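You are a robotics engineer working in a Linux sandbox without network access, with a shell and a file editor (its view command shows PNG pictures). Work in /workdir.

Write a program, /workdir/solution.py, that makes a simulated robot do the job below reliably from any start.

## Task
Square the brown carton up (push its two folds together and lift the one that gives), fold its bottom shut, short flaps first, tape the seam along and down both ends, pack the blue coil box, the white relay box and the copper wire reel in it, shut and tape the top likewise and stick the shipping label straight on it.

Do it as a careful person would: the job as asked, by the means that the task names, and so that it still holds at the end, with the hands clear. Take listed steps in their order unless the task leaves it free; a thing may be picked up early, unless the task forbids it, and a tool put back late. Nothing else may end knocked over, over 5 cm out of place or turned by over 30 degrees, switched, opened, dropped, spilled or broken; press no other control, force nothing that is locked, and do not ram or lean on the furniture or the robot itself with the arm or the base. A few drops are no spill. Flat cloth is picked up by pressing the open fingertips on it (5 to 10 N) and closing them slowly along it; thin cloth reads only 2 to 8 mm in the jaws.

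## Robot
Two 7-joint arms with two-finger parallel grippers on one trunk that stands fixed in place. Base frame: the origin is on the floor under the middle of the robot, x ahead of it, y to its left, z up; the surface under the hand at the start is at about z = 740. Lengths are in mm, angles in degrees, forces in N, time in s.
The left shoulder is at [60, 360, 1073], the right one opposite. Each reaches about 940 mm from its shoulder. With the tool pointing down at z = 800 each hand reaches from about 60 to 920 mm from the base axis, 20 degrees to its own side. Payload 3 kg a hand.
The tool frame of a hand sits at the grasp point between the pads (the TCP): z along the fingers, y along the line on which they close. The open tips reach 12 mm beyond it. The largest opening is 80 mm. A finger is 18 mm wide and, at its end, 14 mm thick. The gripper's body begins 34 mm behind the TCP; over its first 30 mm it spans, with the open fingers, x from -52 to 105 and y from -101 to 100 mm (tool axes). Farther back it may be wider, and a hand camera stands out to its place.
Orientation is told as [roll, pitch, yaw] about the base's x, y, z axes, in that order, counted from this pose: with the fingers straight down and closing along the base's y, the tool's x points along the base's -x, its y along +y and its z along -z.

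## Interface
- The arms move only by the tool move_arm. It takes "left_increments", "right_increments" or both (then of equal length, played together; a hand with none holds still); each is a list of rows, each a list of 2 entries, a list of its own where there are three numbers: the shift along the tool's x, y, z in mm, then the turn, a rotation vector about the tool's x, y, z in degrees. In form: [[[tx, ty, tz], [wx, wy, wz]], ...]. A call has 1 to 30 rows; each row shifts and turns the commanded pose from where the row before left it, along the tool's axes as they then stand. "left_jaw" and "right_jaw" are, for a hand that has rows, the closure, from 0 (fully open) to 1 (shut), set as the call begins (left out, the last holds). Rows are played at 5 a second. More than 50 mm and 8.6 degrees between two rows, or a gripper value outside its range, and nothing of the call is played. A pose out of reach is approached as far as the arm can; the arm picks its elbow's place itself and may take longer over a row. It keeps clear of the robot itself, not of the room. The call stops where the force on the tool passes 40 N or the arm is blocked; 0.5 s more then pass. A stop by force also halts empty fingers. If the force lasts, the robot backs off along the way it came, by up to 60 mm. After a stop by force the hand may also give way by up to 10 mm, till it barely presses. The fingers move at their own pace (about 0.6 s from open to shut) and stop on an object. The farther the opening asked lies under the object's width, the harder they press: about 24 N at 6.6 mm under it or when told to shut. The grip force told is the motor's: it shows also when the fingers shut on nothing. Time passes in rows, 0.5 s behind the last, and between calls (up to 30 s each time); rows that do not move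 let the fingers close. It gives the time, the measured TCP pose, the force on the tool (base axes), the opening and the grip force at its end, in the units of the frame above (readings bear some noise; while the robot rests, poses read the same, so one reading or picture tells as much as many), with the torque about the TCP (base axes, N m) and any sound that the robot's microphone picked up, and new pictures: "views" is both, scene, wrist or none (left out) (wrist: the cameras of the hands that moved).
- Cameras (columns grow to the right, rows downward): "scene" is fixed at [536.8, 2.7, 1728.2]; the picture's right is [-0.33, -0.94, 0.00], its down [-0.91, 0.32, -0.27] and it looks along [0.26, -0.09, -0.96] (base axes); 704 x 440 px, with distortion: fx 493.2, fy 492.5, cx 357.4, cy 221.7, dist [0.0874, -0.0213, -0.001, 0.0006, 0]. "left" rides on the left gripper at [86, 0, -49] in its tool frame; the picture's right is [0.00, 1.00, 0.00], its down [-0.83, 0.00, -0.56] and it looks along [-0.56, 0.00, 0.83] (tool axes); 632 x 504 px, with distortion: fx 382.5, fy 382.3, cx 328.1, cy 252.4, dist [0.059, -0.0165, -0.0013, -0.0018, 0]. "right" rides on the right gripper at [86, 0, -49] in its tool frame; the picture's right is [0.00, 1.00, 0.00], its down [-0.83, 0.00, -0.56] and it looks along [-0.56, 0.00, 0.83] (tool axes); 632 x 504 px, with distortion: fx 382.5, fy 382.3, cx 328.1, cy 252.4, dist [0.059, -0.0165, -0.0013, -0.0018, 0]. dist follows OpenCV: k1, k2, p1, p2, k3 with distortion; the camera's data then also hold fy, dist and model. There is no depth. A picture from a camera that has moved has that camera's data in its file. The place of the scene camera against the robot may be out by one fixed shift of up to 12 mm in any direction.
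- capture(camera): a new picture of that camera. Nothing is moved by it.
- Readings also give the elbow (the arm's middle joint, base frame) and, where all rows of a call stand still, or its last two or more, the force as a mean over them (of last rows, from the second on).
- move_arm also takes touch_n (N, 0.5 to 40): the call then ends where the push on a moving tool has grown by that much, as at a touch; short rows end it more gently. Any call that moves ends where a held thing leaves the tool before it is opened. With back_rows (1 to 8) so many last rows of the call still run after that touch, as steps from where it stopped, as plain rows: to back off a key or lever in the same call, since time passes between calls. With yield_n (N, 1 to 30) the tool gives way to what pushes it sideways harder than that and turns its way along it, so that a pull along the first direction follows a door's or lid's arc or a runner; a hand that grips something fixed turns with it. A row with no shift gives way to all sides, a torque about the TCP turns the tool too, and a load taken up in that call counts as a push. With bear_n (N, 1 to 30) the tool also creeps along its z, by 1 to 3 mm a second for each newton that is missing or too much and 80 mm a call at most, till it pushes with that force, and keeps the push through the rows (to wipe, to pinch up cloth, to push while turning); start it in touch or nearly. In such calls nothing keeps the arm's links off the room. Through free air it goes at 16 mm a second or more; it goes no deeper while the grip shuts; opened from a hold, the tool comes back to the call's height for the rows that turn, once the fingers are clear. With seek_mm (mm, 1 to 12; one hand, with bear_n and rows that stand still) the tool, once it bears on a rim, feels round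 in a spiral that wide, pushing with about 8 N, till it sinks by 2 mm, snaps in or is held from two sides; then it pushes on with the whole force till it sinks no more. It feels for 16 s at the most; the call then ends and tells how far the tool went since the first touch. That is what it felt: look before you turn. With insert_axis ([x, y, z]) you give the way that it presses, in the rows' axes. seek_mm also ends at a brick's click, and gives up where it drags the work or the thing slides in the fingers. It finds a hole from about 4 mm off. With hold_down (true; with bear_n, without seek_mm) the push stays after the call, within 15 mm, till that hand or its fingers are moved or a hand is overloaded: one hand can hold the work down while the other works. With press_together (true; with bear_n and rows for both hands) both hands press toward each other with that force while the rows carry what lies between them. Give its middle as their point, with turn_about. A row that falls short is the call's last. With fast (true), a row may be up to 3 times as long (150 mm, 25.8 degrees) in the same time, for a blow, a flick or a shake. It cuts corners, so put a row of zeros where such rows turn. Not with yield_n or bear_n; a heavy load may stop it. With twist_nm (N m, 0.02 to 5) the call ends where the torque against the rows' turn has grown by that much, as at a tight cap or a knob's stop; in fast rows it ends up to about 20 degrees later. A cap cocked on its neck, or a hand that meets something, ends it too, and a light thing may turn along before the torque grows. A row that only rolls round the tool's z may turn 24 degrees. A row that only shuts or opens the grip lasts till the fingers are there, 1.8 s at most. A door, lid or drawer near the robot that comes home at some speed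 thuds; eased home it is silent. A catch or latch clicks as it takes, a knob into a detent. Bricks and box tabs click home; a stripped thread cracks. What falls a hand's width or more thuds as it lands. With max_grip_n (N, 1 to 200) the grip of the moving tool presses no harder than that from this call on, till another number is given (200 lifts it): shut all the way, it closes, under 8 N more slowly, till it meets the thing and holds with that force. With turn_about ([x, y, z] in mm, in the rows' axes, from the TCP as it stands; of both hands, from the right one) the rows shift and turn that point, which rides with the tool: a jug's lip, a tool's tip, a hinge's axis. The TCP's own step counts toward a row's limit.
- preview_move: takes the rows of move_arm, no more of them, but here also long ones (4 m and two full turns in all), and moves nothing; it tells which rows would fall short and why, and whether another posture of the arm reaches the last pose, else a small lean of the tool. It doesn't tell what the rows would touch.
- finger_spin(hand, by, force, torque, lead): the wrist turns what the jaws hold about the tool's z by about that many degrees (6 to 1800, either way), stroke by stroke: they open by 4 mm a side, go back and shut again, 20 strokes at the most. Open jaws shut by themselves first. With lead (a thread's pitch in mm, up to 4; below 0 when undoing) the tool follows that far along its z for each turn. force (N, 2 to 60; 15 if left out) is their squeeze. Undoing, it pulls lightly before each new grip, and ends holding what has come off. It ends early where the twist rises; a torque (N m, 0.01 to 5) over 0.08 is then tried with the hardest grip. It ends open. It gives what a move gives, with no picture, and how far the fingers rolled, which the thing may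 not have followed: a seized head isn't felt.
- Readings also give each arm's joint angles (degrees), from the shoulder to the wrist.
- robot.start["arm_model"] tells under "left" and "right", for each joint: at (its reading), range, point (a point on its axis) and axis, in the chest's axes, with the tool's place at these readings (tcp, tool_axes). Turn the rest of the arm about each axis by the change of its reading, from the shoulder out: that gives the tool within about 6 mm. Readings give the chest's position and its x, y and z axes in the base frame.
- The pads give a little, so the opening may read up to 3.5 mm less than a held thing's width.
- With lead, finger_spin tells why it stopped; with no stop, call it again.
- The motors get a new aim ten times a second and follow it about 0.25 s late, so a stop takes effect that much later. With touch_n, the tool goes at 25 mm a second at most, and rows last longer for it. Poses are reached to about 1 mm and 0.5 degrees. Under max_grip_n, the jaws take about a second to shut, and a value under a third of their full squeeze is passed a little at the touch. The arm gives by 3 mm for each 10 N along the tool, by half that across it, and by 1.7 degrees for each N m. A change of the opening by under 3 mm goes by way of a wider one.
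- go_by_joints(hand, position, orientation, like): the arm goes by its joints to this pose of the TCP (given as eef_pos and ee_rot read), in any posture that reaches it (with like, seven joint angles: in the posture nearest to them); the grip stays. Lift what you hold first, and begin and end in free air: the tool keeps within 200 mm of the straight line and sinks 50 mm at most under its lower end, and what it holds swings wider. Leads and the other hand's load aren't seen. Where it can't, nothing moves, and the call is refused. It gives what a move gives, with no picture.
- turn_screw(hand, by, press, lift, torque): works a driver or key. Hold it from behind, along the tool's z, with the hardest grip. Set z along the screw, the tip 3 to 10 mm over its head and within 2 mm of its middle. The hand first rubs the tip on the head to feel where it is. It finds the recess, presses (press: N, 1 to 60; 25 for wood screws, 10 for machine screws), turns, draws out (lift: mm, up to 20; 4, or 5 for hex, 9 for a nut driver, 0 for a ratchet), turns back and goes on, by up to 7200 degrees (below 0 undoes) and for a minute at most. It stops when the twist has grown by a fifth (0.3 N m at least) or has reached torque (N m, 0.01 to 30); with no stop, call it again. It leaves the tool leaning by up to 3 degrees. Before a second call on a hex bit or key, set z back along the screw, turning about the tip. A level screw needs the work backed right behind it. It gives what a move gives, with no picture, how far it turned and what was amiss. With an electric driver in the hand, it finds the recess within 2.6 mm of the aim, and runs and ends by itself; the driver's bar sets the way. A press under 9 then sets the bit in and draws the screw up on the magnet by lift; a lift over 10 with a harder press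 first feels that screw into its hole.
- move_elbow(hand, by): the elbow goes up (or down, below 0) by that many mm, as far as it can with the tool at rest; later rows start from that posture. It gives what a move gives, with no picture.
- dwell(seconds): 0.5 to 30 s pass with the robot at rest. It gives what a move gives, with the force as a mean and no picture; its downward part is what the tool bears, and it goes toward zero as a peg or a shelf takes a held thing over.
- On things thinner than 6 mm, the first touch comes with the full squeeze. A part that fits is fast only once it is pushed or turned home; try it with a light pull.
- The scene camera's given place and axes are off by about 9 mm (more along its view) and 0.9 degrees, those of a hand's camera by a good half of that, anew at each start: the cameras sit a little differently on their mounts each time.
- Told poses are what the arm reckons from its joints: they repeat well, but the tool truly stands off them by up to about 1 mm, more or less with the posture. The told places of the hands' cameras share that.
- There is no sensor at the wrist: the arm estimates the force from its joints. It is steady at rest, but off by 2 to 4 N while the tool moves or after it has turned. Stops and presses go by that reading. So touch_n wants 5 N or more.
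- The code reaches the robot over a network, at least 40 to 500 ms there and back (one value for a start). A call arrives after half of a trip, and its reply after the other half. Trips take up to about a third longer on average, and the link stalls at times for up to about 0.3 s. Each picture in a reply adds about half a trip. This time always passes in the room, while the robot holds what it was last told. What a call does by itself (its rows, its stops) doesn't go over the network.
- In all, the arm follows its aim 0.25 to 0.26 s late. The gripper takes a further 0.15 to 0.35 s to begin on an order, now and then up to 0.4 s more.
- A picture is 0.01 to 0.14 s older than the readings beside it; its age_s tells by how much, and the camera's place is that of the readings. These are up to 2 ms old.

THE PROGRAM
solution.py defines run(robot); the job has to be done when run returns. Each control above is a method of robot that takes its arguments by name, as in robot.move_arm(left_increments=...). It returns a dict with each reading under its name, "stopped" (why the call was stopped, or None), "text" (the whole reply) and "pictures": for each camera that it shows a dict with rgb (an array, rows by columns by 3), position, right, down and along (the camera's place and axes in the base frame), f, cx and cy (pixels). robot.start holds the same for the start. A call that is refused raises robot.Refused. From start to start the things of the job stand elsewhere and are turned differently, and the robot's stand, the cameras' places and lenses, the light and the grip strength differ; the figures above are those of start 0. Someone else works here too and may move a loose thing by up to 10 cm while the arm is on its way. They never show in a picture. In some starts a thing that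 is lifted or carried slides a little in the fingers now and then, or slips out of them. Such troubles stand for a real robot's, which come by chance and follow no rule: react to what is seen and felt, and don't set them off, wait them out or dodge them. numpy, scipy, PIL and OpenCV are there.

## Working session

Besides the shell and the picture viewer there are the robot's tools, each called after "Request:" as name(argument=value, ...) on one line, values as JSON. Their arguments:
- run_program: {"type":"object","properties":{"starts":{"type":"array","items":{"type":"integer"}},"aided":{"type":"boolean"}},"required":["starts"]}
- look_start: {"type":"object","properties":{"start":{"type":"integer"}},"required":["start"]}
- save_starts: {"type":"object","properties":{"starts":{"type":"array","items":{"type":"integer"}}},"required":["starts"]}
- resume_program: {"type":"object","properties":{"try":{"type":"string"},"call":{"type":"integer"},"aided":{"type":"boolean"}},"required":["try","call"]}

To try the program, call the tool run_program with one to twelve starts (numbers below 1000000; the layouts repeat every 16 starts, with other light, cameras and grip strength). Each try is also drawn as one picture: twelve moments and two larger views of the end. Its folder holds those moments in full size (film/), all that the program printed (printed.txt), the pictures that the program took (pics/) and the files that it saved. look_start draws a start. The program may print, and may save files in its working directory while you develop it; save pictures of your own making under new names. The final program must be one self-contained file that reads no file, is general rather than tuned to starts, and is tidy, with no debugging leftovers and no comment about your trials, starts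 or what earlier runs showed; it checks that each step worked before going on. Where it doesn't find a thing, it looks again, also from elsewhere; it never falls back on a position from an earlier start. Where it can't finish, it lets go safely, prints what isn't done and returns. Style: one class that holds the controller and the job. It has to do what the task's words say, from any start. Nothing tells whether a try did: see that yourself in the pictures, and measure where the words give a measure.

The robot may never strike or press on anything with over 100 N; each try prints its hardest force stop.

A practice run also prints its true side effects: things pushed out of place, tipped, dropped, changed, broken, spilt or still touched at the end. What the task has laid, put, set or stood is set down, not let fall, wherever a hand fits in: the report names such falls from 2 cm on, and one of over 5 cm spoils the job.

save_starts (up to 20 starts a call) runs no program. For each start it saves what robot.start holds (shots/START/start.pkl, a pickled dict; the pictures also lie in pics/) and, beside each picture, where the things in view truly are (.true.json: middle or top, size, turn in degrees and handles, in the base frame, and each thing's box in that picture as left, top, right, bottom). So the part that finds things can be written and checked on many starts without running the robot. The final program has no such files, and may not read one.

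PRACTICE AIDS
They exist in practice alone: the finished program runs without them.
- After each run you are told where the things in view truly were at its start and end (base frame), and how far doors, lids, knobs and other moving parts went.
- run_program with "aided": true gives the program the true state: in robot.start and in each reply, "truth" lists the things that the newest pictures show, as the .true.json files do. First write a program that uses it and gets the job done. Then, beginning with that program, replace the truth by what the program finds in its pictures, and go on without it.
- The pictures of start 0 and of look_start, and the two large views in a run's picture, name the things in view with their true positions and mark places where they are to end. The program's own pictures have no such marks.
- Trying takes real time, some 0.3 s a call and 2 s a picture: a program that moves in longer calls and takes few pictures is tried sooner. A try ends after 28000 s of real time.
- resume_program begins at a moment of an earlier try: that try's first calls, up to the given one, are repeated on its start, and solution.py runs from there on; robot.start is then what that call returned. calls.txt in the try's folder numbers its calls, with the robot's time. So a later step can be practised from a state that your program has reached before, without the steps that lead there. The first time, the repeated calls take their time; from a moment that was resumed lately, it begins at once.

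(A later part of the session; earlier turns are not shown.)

```bash
cd /workdir && ./ov 084 | sed 's/: 0@.*//' | cut -c1-200
```

```text
--- 084_start69
   18: Trying to make room: the white relay box has moved
   288: STOP stick_label stopped in row 4 (left hand): the held thing left the tool; the comman
   288: FAILED stick the label on stopped in row 4 (left hand): the held thing left the tool; the commanded pose is now the measured one
   308: FAILED stick the label on the shipping label isn't seen
   330: FAILED stick the label on the shipping label isn't seen
   352: FAILED stick the label on the shipping label isn't seen
--- 084_start70
   306: The job is done.
--- 084_start71
   8: Trying to make room: the blue coil box has moved
   23: Trying to make room: the blue coil box has moved
   289: The job is done.
--- 084_start72
   299: The job is done.
--- 084_start73
   8: Trying to make room: the blue coil box has moved
   12: Trying to make room: the blue coil box has moved
   274: The job is done.
--- 084_start74
   11: STOP make_room>arrange>shift>set_down>rise stopped in row 3 (left hand): the held thing left the tool; the comman
   11: Trying to make room: stopped in row 3 (left hand): the held thing left the tool; the commanded pose is now the measured one
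   21: STOP make_room>arrange>shift>set_down stopped in row 3 (left hand): the held thing left the tool; the comman
   21: Trying to make room: stopped in row 3 (left hand): the held thing left the tool; the commanded pose is now the measured one
   293: The job is done.
--- 084_start75
   261: STOP stick_label>take_label>grip stopped in row 1 (left hand): the force on the tool passed its limit a
   261: FAILED stick the label on stopped in row 1 (left hand): the force on the tool passed its limit at 40 N (the readings are from after the stop); the com
   281: The job is done.
--- 084_start76
   288: The job is done.
--- 084_start77
   243: STOP seal>take_gun>rise stopped in row 6 (right hand): the held thing left the tool; the comma
   243: FAILED shut and tape the top stopped in row 6 (right hand): the held thing left the tool; the commanded pose is now the measured one
   337: The job is done.
--- 084_start78
   79: FAILED shut and tape the bottom a short flap hasn't stayed folded
   143: FAILED shut and tape the bottom the tape doesn't cover the seam and both ends
   351: The job is done.
--- 084_start79
   183: FAILED pack the white relay box the white relay box has moved
   191: FAILED pack the white relay box the white relay box has moved
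   258: FAILED shut and tape the top the gun doesn't sit well in the jaws
   345: The job is done.
--- 084_start80
   287: The job is done.
```

```bash
cd /workdir && awk '/== 10 /,0' runs/084_start69/log.txt | cut -c1-220 | head -50; sed -n '/def pinching/,/def steps/p' src/5_job.py
```

```text
== 10 stick the label on call 273 t 839.7 cpu 56
274 842.0 stick_label>labelled>view_carton l[ 607   81 1102] e0.4 F[2 1 1] w39.6 r[ 607 -321 1101] e0.4 F[-2  2  1] w60.0  PIC
      carton upright srl [ 680 -126  -31   91   81   84   81   84] sc0.89 sh0.90 err [ 0.7  1.   0.5 -0.4] btf=90 ftf=90 ltf=89 lw=88 rtf=89
      !search 0.39 [740.1 -65.5 -51.4]
      !fit [748.8 -58.1 -52.4] 0.05
      carton upright srl [ 680 -125  -31   91   81   84   85   84] sc0.89 sh0.91 err [ 0.7  1.   0.5 -0.4] btf=90 ftf=90 ltf=89 lw=88 rtf=89
275 845.9 stick_label>take_label l[761  33 969] e1.1 F[1 0 0] w39.6  PIC
      spot shipping label 0 left [855.1  15.3 -11. ] sc0.90 sh0.93 err [ 1.1  0.3 -0. ] 
276 850.2 stick_label>take_label l[767  32 824] e1.1 F[ 3 -1  2] w43.6  
277 851.8 stick_label>take_label l[811  24 823] e0.3 F[2 0 1] w43.6  
278 853.9 stick_label>take_label>grip l[810  24 823] e1.2 F[0 0 1] w13.9  
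279 855.2 stick_label>take_label l[812  24 835] e0.9 F[3 0 1] w13.6  
280 857.2 stick_label>take_label>grip l[812  24 835] e0.8 F[2 0 2] w1.4  
281 860.5 stick_label>take_label l[812  24 953] e0.4 F[ 2 -1  0] w2.0  PIC
      !inhand shipping label [-0.9  7.6 46.3] 
282 863.6 stick_label l[690 -86 927] e1.2 F[3 0 1] w2.6  
283 866.6 stick_label l[663 -71 867] e1.9 F[3 0 2] w3.2  PIC
      !inhand shipping label [-0.6 22.3 39.2] 
284 870.9 stick_label r[ 768 -136  877] e2.2 F[1 2 0] w15.7  
285 873.8 stick_label r[ 724 -108  860] e5.0 F[-4  4 13] w15.4  
286 876.1 stick_label l[664 -70 871] e2.2 F[ 8 -2 -2] w20.1  
287 878.6 stick_label l[629 -50 872] e1.7 F[3 1 0] w16.3  
288 880.1 stick_label l[653   7 910] e84.1 F[3 2 0] w13.8   STOP stopped in row 4 (left hand): the held thing left the tool; the commanded pose is now the measured o
FAILED stick the label on stopped in row 4 (left hand): the held thing left the tool; the commanded pose is now the measured one
292 883.3 let_go>rise l[ 652    4 1000] e3.5 F[2 0 1] w13.8  
293 885.0 let_go>rise r[ 725 -109 1003] e3.2 F[2 2 1] w15.7  
295 890.4 stick_label>labelled>view_carton l[ 607   81 1101] e0.5 F[2 0 0] w13.8 r[ 608 -321 1105] e3.7 F[2 3 1] w15.7  PIC
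      carton upright srl [ 675 -123  -32   92   82   84   85   78] sc0.76 sh0.86 err [0.4 0.8 0.5 0.3] btf=90 ftf=90 ltf=89 lw=88 rtf=89
      !search 0.42 [734.9 -62.7 -51.7]
      !fit [741.4 -52.  -51.4] 0.07
      carton upright srl [ 675 -123  -32   92   82   84   85   84] sc0.76 sh0.85 err [0.4 0.9 0.5 0.3] btf=90 ftf=90 ltf=89 lw=88 rtf=89
296 894.1 stick_label>take_label l[761  34 969] e0.8 F[2 0 1] w13.8  PIC
      spot shipping label 0 left None err None [754.  33. 112.]
297 895.9 stick_label>take_label>look_again>rise l[761  34 999] e1.1 F[2 0 0] w13.8  
298 900.3 stick_label>take_label>look_again>find>seek>park l[ 370  541 1030] e0.9 F[2 0 1] w13.8 r[ 370 -539 1029] e1.3 F[ 0  2 -2] w15.7  PIC
      spot shipping label 0 scene None err None [351. 555. 109.]
299 905.8 stick_label>take_label>look_again>find>seek l[ 571  201 1079] e1.4 F[2 0 1] w79.8  PIC
      spot shipping label 0 left None err None [553. 162. 164.]
300 910.2 stick_label>take_label>look_again>find>seek>park l[ 370  541 1031] e1.5 F[ 1 -1  1] w79.8  PIC
301 912.7 stick_label>take_label>look_again>find>seek r[ 570 -480 1079] e0.9 F[ 0  0 -1] w79.4  PIC
      spot shipping label 0 right None err None [362. 502. 103.]
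302 916.3 stick_label>take_label>look_again>find>seek>park r[ 370 -539 1029] e1.4 F[0 0 0] w79.4  PIC
303 919.8 stick_label>take_label>look_again>find>seek r[ 570 -200 1080] e0.2 F[ 1  1 -1] w79.4  PIC
      spot shipping label 0 right None err None [362. 501.  92.]
304 924.6 stick_label>take_label>look_again>find>seek>park r[ 369 -540 1029] e1.4 F[ 1 -1  0] w79.4  PIC
305 927.6 stick_label>take_label>look_again>find>seek l[ 571  320 1080] e1.3 F[2 0 1] w79.8  PIC
      spot shipping label 0 left None err None [536. 319.  84.]
306 932.1 stick_label>take_label>look_again>find>seek>park l[ 371  541 1031] e1.5 F[ 2 -1  1] w79.8  PIC
307 935.5 stick_label>take_label>look_again>find>seek r[ 569 -560 1079] e1.5 F[2 2 0] w79.4  PIC
      spot shipping label 0 right None err None [362. 502. 166.]
    def pinching(self, place, back=0.0, up=0.0):
        """The left jaws above and below the label's free end."""
        ahead, left = axes(place[2])
        return at_tip(on_table(place, 74.6 + up) - ahead * (36 + back), frame(ahead - Z, left))

    def take_label(self):
        """Pinch the label's free end and peel it off upward."""
        def room(shift):
            poses = [self.pinching(self.places[LABEL], back, up) for back, up in ((0, 0), (45, 0), (45, 60))]
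            return clearance(hand_points(poses, 44), [self.carton_solid(self.carton + np.pad(shift, (0, 6)))])

        state = self.carton_now()
        w = axes(state[2])[1][:2]
        shift = next((-k * w for k in range(0, 100, 15) if room(-k * w) > 12), -100 * w)
        if shift.any():
            self.drag_carton(state[:3], state[:3] + vec(*shift, 0), self.top()[2] - TABLE)
            self.carton[:2] += shift
            self.view_carton()
        place = self.places[LABEL]
        ahead = axes(place[2])[0]
        self.travel(left=looking(on_table(place, 260) - 190 * ahead, on_table(place, 75)), views="wrist")
        self.look_again(LABEL, "left")
        place = self.places[LABEL]
        self.travel(left=[self.pinching(place, 45, 80), self.pinching(place, 45)], jaws={"left": 44})
        self.move(left=self.pinching(place), step=12)
        self.grip("left", 14)
        self.move(left=self.pinching(place, 0, 11), step=6)
        self.held["left"] = SimpleNamespace(name=LABEL, width=0)
        self.grip("left", 0)
        self.move(left=self.pinching(place, 0, 130), step=10, views="both")

    def stick_label(self):
        """Lay the label on the left flap, free end first, pin it, let go and dab it down."""
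        if "left" not in self.held:
            if self.labelled():
                return
            self.take_label()
        s, w = axes(self.carton[2])
        line = self.top() + 38 * w

        def laying(angle, up, back=0.0):
            return at_tip(line + s * (45 - 82 * cos(angle) - back) + Z * (82 * sin(angle) + up), frame(s - Z, w))

        def dabbing(along, up):
            return at_tip(line + s * along + Z * up, leaning(s, 20), x=9)

        self.travel(left=[laying(53, 50), laying(53, 8)], step=30, jaws={"left": 0})
        self.move(left=[laying(53, -2), laying(45, -2), laying(35, -2), laying(25, -2), laying(15, -1),
                        laying(9, 0)], step=8, views="both")
        self.travel(right=[dabbing(85, 110), within_reach("right", dabbing(85, 20))], jaws={"right": 16})
        self.move(right=[dabbing(34, 12), dabbing(34, -4)], step=8, rest=1)
        self.move(left=laying(9, 6), jaws={"left": 14}, rest=4)
        del self.held["left"]
        self.move(left=[laying(9, 6, 15), laying(9, 6, 40)], step=6)
        self.move(left=shifted(laying(9, 90, 60), 130 * w))
        for along in (5, -20, -45):
            self.move(right=[dabbing(along + 25, 15), dabbing(along, 15), dabbing(along, -4)], step=10, rest=1)
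        self.move(right=[dabbing(-45, 30), dabbing(-45, 110)])
        if not self.labelled():
            raise RuntimeError("the label isn't seen straight on the top")

    def labelled(self):
        """Whether the whole label is seen on the carton's top, in line with the seam."""
        state = self.carton_now()
        pictures = list(self.pictures.values())

        def model(place):
            return [placed(plate(100, 64, self.top()[2] - TABLE), place)]

        score, place = self.search(lambda place: [("light", model(place))], "any", state[:2], 60,
                                   state[2] + np.arange(-20, 21, 5), pictures, 3.0)
        place, share, _ = self.refine(model, "not card", place, vec(10, 10, 6), pictures, (10, 5, 2))
        return score > 0.5 and share > 0.5 and abs(place[2] - state[2]) < 8

    # ------------------------------------------------------------ the job

    def steps(self):
```

```bash
cd /workdir && grep -h -A14 "take_label>grip.* w[0-3]\.[0-9] " runs/084_start7[015]/log.txt | cut -c1-150 | grep -v carton; grep -h "inhand ship" runs/08[24]_*/log.txt | paste - - | cut -c1-150; grep -B6 -A3 "STOP stick\|take_label>grip.*STOP" runs/084_start75/log.txt | cut -c1-170; n=$(grep "take_label l.*PIC" runs/084_start70/log.txt | tail -1 | cut -d' ' -f1);  ./py rec.py 084_start69 3 0.65 281:lr 283:slr 289 290 291
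```

```text
290 789.6 stick_label>take_label>grip l[736  10 839] e5.3 F[ 7 -1  3] w0.5  
291 792.6 stick_label>take_label l[733  11 952] e1.3 F[ 3  0 -1] w0.2  PIC
      !inhand shipping label [-0.1 -4.3 51. ] 
292 795.3 stick_label l[ 662 -127  927] e0.5 F[4 0 0] w0.2  
293 798.1 stick_label l[ 636 -110  869] e3.0 F[3 0 6] w0.2  PIC
      !inhand shipping label [ 0.4 24.  42.7] 
294 801.7 stick_label r[ 740 -177  878] e0.8 F[-1  6  0] w16.0  
295 804.4 stick_label r[ 697 -149  859] e4.1 F[-7  6  8] w15.8  
296 806.0 stick_label l[ 635 -109  872] e0.9 F[ 4  0 -1] w14.2  
297 808.2 stick_label l[601 -89 872] e1.0 F[4 0 1] w14.2  
298 809.6 stick_label l[653  32 956] e0.4 F[3 0 0] w14.2  
299 811.9 stick_label r[ 673 -133  859] e3.9 F[-5  4  9] w15.5  
300 814.1 stick_label r[ 652 -121  859] e3.9 F[-6  5  9] w16.0  
301 816.4 stick_label r[ 630 -107  859] e3.8 F[-4  6  9] w15.8  
302 817.6 stick_label r[ 630 -107  969] e0.3 F[-2  6  0] w16.0  
--
272 768.4 stick_label>take_label>grip l[800 135 839] e5.4 F[  8 -12   3] w0.4  
273 771.6 stick_label>take_label l[798 134 954] e1.0 F[  6 -12  -2] w0.4  PIC
      !inhand shipping label [ 0.5 -6.  51.3] 
274 774.9 stick_label l[689 -91 927] e0.9 F[  6 -13  -2] w0.4  
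275 777.8 stick_label l[663 -74 870] e4.0 F[  7 -14   2] w0.4  PIC
      !inhand shipping label [ 0.5 23.3 43.1] 
276 781.5 stick_label r[ 768 -138  879] e0.7 F[ 0 -4  4] w15.9  
277 784.1 stick_label r[ 724 -112  860] e4.7 F[ 0 -4 13] w15.5  
278 785.8 stick_label l[663 -74 872] e1.3 F[  5 -13  -2] w14.1  
279 788.0 stick_label l[629 -54 873] e2.3 F[  6 -14  -2] w14.1  
280 789.6 stick_label l[679  70 957] e1.9 F[  7 -12  -2] w14.1  
281 791.9 stick_label r[700 -97 860] e4.5 F[-3 -4 15] w15.5  
282 794.1 stick_label r[678 -84 860] e4.7 F[-2 -3 15] w15.2  
283 796.4 stick_label r[657 -71 860] e4.5 F[-4 -5 16] w15.2  
284 797.8 stick_label r[657 -71 969] e0.6 F[ 3 -2  4] w15.9  
--
261 729.3 stick_label>take_label>grip l[810 178 839] e5.1 F[ 6  4 -5] w0.3   STOP stopped in row 1 (left hand): the force on the tool passed its limit
FAILED stick the label on stopped in row 1 (left hand): the force on the tool passed its limit at 40 N (the readings are from after the stop); the com
265 731.9 let_go>rise l[ 812  178 1000] e1.7 F[ 6  3 -6] w0.3  
266 732.8 let_go>rise r[ 607 -321 1121] e0.5 F[-1 -1 -1] w60.0  
267 736.0 stick_label l[687 -92 927] e1.7 F[ 8  3 -5] w0.3  
268 738.9 stick_label l[661 -76 869] e4.1 F[ 7  1 -1] w0.3  PIC
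      !inhand shipping label [ 1.9 23.7 40.6] 
269 742.6 stick_label r[ 764 -140  880] e1.4 F[-2 -4  1] w16.2  
270 745.2 stick_label r[ 721 -112  860] e5.0 F[-8 -5 10] w16.8  
271 746.9 stick_label l[660 -76 872] e1.5 F[ 6  2 -5] w14.2  
272 749.2 stick_label l[626 -55 873] e2.4 F[ 6  2 -5] w14.2  
273 750.9 stick_label l[678  66 956] e2.4 F[ 7  0 -7] w14.2  
274 753.2 stick_label r[696 -97 860] e4.8 F[-8 -4 11] w16.8  
275 755.4 stick_label r[675 -84 860] e4.9 F[-4 -6  8] w16.8  
276 757.7 stick_label r[653 -71 860] e4.9 F[-5 -5 11] w16.5  
      !inhand shipping label [-0.5 -4.  52.9] 	      !inhand shipping label [-1.5 23.2 43.9] 
      !inhand shipping label [ 3.9 -4.6 53. ] 	      !inhand shipping label [ 4.1 23.7 43.2] 
      !inhand shipping label [ 0.9 -4.8 50.1] 	      !inhand shipping label [ 1.2 23.5 41.4] 
      !inhand shipping label [ 1.4 -3.7 50.8] 	      !inhand shipping label [ 1.7 23.6 42.2] 
      !inhand shipping label [ 0.1 -4.9 51.2] 	      !inhand shipping label [-0.2 23.6 43.1] 
      !inhand shipping label [ 1.8 -4.7 49.7] 	      !inhand shipping label [ 1.3 23.3 41.4] 
      !inhand shipping label [-1.3 -3.4 50.9] 	      !inhand shipping label [-1.2 23.4 42.4] 
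      !inhand shipping label [-0.4 -4.6 50.3] 	      !inhand shipping label [-0.7 22.4 41.4] 
      !inhand shipping label [ 0.4 -5.2 52.8] 	      !inhand shipping label [-0.1 23.3 43.3] 
      !inhand shipping label [ 1.3 -5.2 50.3] 	      !inhand shipping label [ 1.5 22.9 41.7] 
      !inhand shipping label [-0.9  7.6 46.3] 	      !inhand shipping label [-0.6 22.3 39.2] 
      !inhand shipping label [-0.1 -4.3 51. ] 	      !inhand shipping label [ 0.4 24.  42.7] 
      !inhand shipping label [ 0.5 -6.  51.3] 	      !inhand shipping label [ 0.5 23.3 43.1] 
      !inhand shipping label [ 1.3 -4.6 50.8] 	      !inhand shipping label [ 1.2 23.4 42.1] 
      !inhand shipping label [ 0.6 -4.  51. ] 	      !inhand shipping label [ 1.4 22.8 42.1] 
      !inhand shipping label [ 0.5 -4.3 51.3] 	      !inhand shipping label [ 0.2 23.2 42.4] 
      !inhand shipping label [ 1.9 23.7 40.6] 	      !inhand shipping label [ 1.1 -4.6 51.2] 
      !inhand shipping label [ 1.  22.8 42.1] 	      !inhand shipping label [ 0.7 -4.9 51.4] 
      !inhand shipping label [ 0.4 22.3 42.9] 	      !inhand shipping label [ 2.1 -4.6 52.6] 
      !inhand shipping label [ 1.3 23.5 43.3] 	      !inhand shipping label [ 0.8 -4.7 51.4] 
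      !inhand shipping label [ 0.2 22.7 42. ] 	      !inhand shipping label [-0.2 -4.3 51.2] 
      !inhand shipping label [-0.9 23.2 42.6] 	
256 719.6 stick_label>take_label l[757 181 970] e1.2 F[ 4  1 -2] w40.0  PIC
      spot shipping label 0 left [852.1 178.3  -2.4] sc0.88 sh0.93 err [ 0.1  0.3 -0.4] 
257 723.7 stick_label>take_label l[763 180 824] e1.9 F[ 6  1 -7] w44.1  
258 725.1 stick_label>take_label l[809 179 824] e2.2 F[ 5  4 -5] w44.1  
259 727.0 stick_label>take_label>grip l[809 179 824] e2.0 F[ 5  4 -5] w14.2  
260 728.1 stick_label>take_label l[809 178 835] e2.2 F[ 7  4 -6] w13.9  
261 729.3 stick_label>take_label>grip l[810 178 839] e5.1 F[ 6  4 -5] w0.3   STOP stopped in row 1 (left hand): the force on the tool passed its limit at 40 N (the readin
FAILED stick the label on stopped in row 1 (left hand): the force on the tool passed its limit at 40 N (the readings are from after the stop); the commanded pose is now t
265 731.9 let_go>rise l[ 812  178 1000] e1.7 F[ 6  3 -6] w0.3  
266 732.8 let_go>rise r[ 607 -321 1121] e0.5 F[-1 -1 -1] w60.0  
```

View /workdir/pics/a.png

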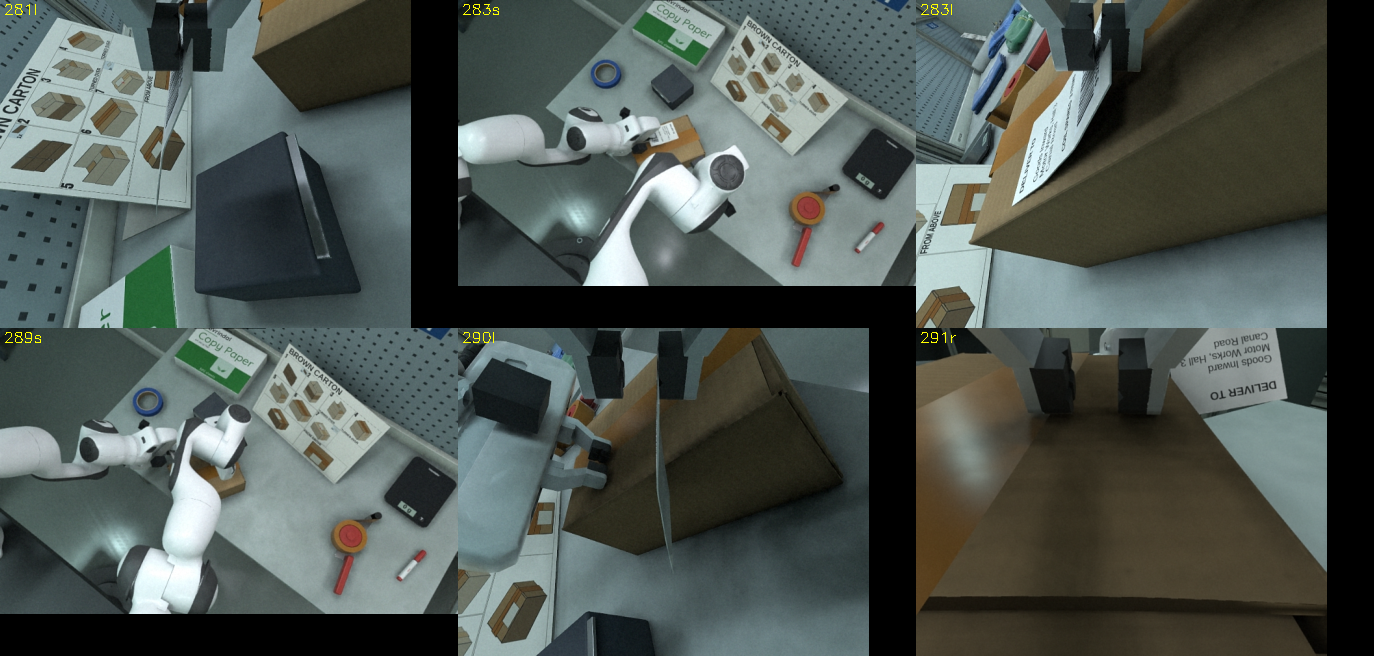

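```bash
cd /workdir && for r in 060 066 080 082 084; do echo $r; grep -h "take_label>grip" runs/${r}_*/log.txt | grep -v "w1[34]\." | sed 's/.*take_label>grip l//' | cut -c1-60 | awk '{printf "%s | ", $0} END {print ""}' | sed 's/\[[ 0-9-]*\] e/e/g; s/  */ /g'; done; grep -B4 -A12 "take_label>grip.*STOP" runs/080_start50/log.txt | cut -c1-170; grep -n "LABEL" src/1_head.py; grep -n -A8 "^    LABEL" src/1_head.py | head -20; grep -B3 -A12 "doesn't cover" runs/084_start78/log.txt | cut -c1-200 | head -24
```

```text
060
e13.5 F[-8 0 15] w0.4 | e10.1 F[-13 1 8] w2.9 | e8.5 F[-6 -3 11] w3.6 | e12.9 F[-2 -6 19] w0.9 | e11.4 F[-5 2 10] w2.2 | e10.2 F[-10 -2 0] w2.7 | e9.4 F[ 4 5 11] w3.1 | e13.0 F[-2 2 13] w0.5 | e11.7 F[-8 10 13] w2.2 | 
066
e10.4 F[ 3 -2 12] w1.6 | e13.5 F[ 6 -3 12] w0.4 | e12.0 F[ 2 3 11] w1.7 | e13.8 F[-3 5 15] w0.6 | e13.8 F[ 3 4 15] w0.8 | e11.6 F[-5 -2 14] w1.4 | 
080
e12.7 F[ 2 4 13] w1.3 | e13.7 F[-3 -4 12] w0.3 | e7.3 F[-3 6 10] w4.4 | e13.6 F[-2 2 12] w0.2 | e8.9 F[-3 7 4] w2.8 | e15.1 F[ 1 4 11] w0.4 STOP stopped in row 4 | e11.3 F[8 0 7] w1.3 | e11.7 F[-2 4 8] w1.2 | e13.4 F[ 3 3 13] w0.3 | e13.5 F[-4 4 15] w0.7 | 
082
e5.6 F[1 4 6] w0.3 | e5.4 F[3 1 3] w0.3 | e4.5 F[ 3 -2 2] w0.4 | e5.2 F[ 3 -1 1] w0.3 | e4.8 F[ 11 2 -11] w0.2 | e4.3 F[ 5 7 -3] w0.4 | e4.4 F[ 3 -4 5] w0.3 | e4.6 F[-2 8 7] w0.3 | e5.6 F[1 0 3] w0.6 | e4.7 F[ 0 -2 0] w0.0 | 
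084
e0.8 F[2 0 2] w1.4 | e5.3 F[ 7 -1 3] w0.5 | e5.4 F[ 8 -12 3] w0.4 | e4.8 F[6 5 3] w0.2 | e5.6 F[ 1 -2 -1] w0.3 | e5.7 F[-1 -6 7] w0.5 | e5.1 F[ 6 4 -5] w0.3 STOP stopped in row 1 | e5.1 F[ 6 -6 2] w0.3 | e5.5 F[5 1 4] w0.3 | e5.2 F[ 6 12 6] w0.4 | e5.4 F[5 3 8] w0.4 | e4.5 F[0 4 4] w0.3 | 
250 703.4 stick_label>take_label l[754  52 969] e1.5 F[0 0 2] w39.5  PIC
      spot shipping label 0 left [848.6  32.7 -11.4] sc0.89 sh0.93 err [-0.4  0.7 -0.4] 
251 707.5 stick_label>take_label l[760  51 823] e1.2 F[2 2 2] w43.5  
252 709.1 stick_label>take_label l[805  43 823] e1.4 F[0 3 2] w43.5  
253 711.1 stick_label>take_label>grip l[808  42 838] e15.1 F[ 1  4 11] w0.4   STOP stopped in row 4 (left hand): the force on the tool passed its limit at 40 N (the readi
FAILED stick the label on stopped in row 4 (left hand): the force on the tool passed its limit at 40 N (the readings are from after the stop); the commanded pose is now t
257 713.9 let_go>grip l[808  42 836] e1.7 F[0 3 3] w40.3  
258 715.8 let_go>rise l[810  42 999] e2.0 F[3 5 2] w40.3  
259 716.6 let_go>rise r[ 608 -321 1120] e1.2 F[1 2 1] w59.9  
261 720.0 stick_label>labelled>view_carton l[ 607   80 1101] e1.3 F[2 2 4] w40.3 r[ 607 -321 1100] e0.9 F[1 2 2] w59.9  PIC
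      carton upright srl [ 680 -126  -31   93   80   83   85   86] sc0.87 sh0.90 err [1.4 1.3 0.5 0.3] btf=90 ftf=90 ltf=90 lw=87 rbf=89 rtf=90
      !search 0.50 [ 620.3 -185.8  -50.7]
      !fit [ 614.  -186.5  -53.2] 0.03
      carton upright srl [ 680 -126  -31   93   80   83   85   86] sc0.87 sh0.89 err [1.5 1.3 0.5 0.3] btf=90 ftf=90 ltf=90 lw=87 rbf=89 rtf=90
262 723.5 stick_label>take_label l[754  51 970] e1.3 F[1 1 1] w40.3  PIC
      spot shipping label 0 left None err None [747.  40. 150.]
263 725.0 stick_label>take_label>look_again>rise l[754  51 999] e1.2 F[ 0 -1  1] w40.3  
33:GUN, LABEL = "tape gun", "shipping label"
423:    LABEL: [form_of((100, 64, 75),
423:    LABEL: [form_of((100, 64, 75),
424-                    [("dark", block((-14, 92), (-58, 58), (74.6,))), ("light", plate(100, 64, 74.6))], "any",
425-                    [plate(100, 64, 74.6)], "bright",
426-                    [block((-26, 96), (-61, 61), (0, 75)), plate(100, 64, 0, 75)], period=360)],
427-}
428-
429-# How each good is packed: the hand's lean, the grip's shift from the middle and its depth, the
430-# fingers' place (s, w) in the carton, their lean along the seam, and the good's height at release.
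431-PACKING = {BLUE: (20, 30, 12, (60, 50), 27, 12.4), WHITE: (20, 15, 12, (-6, 50), 0, 12.6),
      !tape 0.57
      !tape 1.00
143 466.9 seal>taped>rise l[ 584  -77 1051] e1.1 F[3 2 2] w39.7 r[ 800 -240 1050] e0.3 F[-4 -3  0] w59.9  
FAILED shut and tape the bottom the tape doesn't cover the seam and both ends
147 470.4 let_go>rise l[ 584  -77 1070] e0.5 F[3 2 0] w39.7  
148 471.7 let_go>rise r[ 792 -241 1070] e0.6 F[-4 -2  2] w59.9  
149 474.2 seal>taped>view_carton l[ 608   82 1101] e1.0 F[3 3 1] w39.7 r[ 608 -321 1102] e1.1 F[-2 -2  0] w59.9  PIC
      carton bottom up srl [ 723 -150  -23   88   84   84   84   90] sc0.85 sh0.81 err [0.6 2.4 0.5 0.1] bbf=90 btf=1 fbf=90 ftf=0 lbf=90 ltf=0 lw=87 rbf=90
      !tape 1.00
150 477.9 seal>taped l[584 -78 990] e0.3 F[2 2 0] w39.7 r[ 811 -238  988] e0.2 F[-1 -2 -1] w59.9  PIC
      !tape 0.57
      !tape 1.00
151 480.1 seal>taped>rise l[ 584  -77 1051] e1.1 F[4 2 0] w39.7 r[ 799 -240 1049] e0.6 F[-1 -2 -1] w59.9  
152 482.6 seal>shut>view_carton l[ 608   81 1102] e0.6 F[4 3 2] w39.7 r[ 608 -321 1102] e1.3 F[ 0 -3  0] w59.9  PIC
      carton bottom up srl [ 723 -150  -23   88   84   83   84   91] sc0.85 sh0.81 err [0.5 2.5 0.5 0.1] bbf=90 btf=1 fbf=90 ftf=0 lbf=90 ltf=0 lw=87 rbf=90
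153 486.3 seal>shut>fold_right_flap r[ 730 -188  968] e0.8 F[-2 -4  0] w39.9  
```

```bash
cd /workdir; cat build.sh; wc -l src/*; grep -n "def " src/5_job.py
```

```text
#!/bin/bash
# build.sh final | [EXP=file] build.sh LAST [RUN FIRST]
cd /workdir; cat src/*.py > solution.py
if [ "$1" != final ]; then echo "LAST=${1:-99}; RESUME='$2'; FIRST=${3:-0}; ONCE=${ONCE:-0}" >> solution.py; cat harness.py >> solution.py; [ -n "$EXP" ] && cat $EXP >> solution.py; fi
python3 -m py_compile solution.py; [ -n "$2" ] && grep "^== $3 " runs/$2/log.txt; true
   449 src/1_head.py
   148 src/2_motion.py
   477 src/3_vision.py
   252 src/4_plan.py
   694 src/5_job.py
     4 src/9_tail.py
  2024 total
3:    def look_again(self, name, hand, tolerance=15):
16:    def pick(self, name, grasp, looks):
20:        def backed(distance):
38:    def set_down(self, hand, pose, lift):
52:    def shift(self, name, spot, grasp, setting):
70:    def drag(self, hand, start, end, opening, press):
80:    def nudge(self, name, spot, way):
93:    def topple(self, name, hand, stroke):
98:    def arrange(self, goods, keep_free):
112:    def let_go(self):
132:    def make_room(self):
139:    def drag_carton(self, start, end, height):
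144:    def square_up(self):
161:    def squeeze(self, yaw):
165:    def pop_open(self, site):
167:        def left(press):
193:    def overfold(self, site, angle):
212:    def tumble(self, tumble, start, end, stance, state):
214:        def both(*pairs):
217:        def at(progress, lift, press):
240:    def stand_up(self):
248:    def turn_over(self):
261:    def hinges(self):
268:    def leading(self, place, angle, radius=58):
275:    def lead_to(self, site):
293:    def splay(self, left_flap, right_flap):
304:            def at(hand, angle, radius=58, gap=0):
318:    def open_out(self):
324:    def fold_short_flaps(self):
328:        def both(angles, gap=0.0, up=0.0):
335:        def paths(*pairs):
347:    def on_short_flaps(self, up, lean=3.0):
352:    def fold_right_flap(self, holding=False):
361:        def at(angle, gap=0.0):
369:    def astride_seam(self, angle, gap=0.0, up=0.0):
379:    def shut(self):
407:    def top(self):
411:    def beyond_far_end(self):
416:    def take_gun(self):
425:    def put_gun_back(self):
434:    def turn_face_up(self, name, spot, grasp, setting):
439:        def at(forward, up, lean):
454:    def fetch_gun(self):
469:    def roll_tape(self):
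475:        def at(*point):
479:        def roll(*points, sound="rip"):
483:        def lay_tail(along, slope, pitch, first, *heights):
514:    def taped(self):
528:    def seal(self):
545:    def lay_ready(self, name):
549:    def pack(self, name):
568:    def put_in(self, name):
592:    def pinching(self, place, back=0.0, up=0.0):
597:    def take_label(self):
599:        def room(shift):
623:    def stick_label(self):
632:        def laying(angle, up, back=0.0):
635:        def dabbing(along, up):
653:    def labelled(self):
658:        def model(place):
668:    def steps(self):
679:    def attempt(self, title, step):
689:    def run(self):
```

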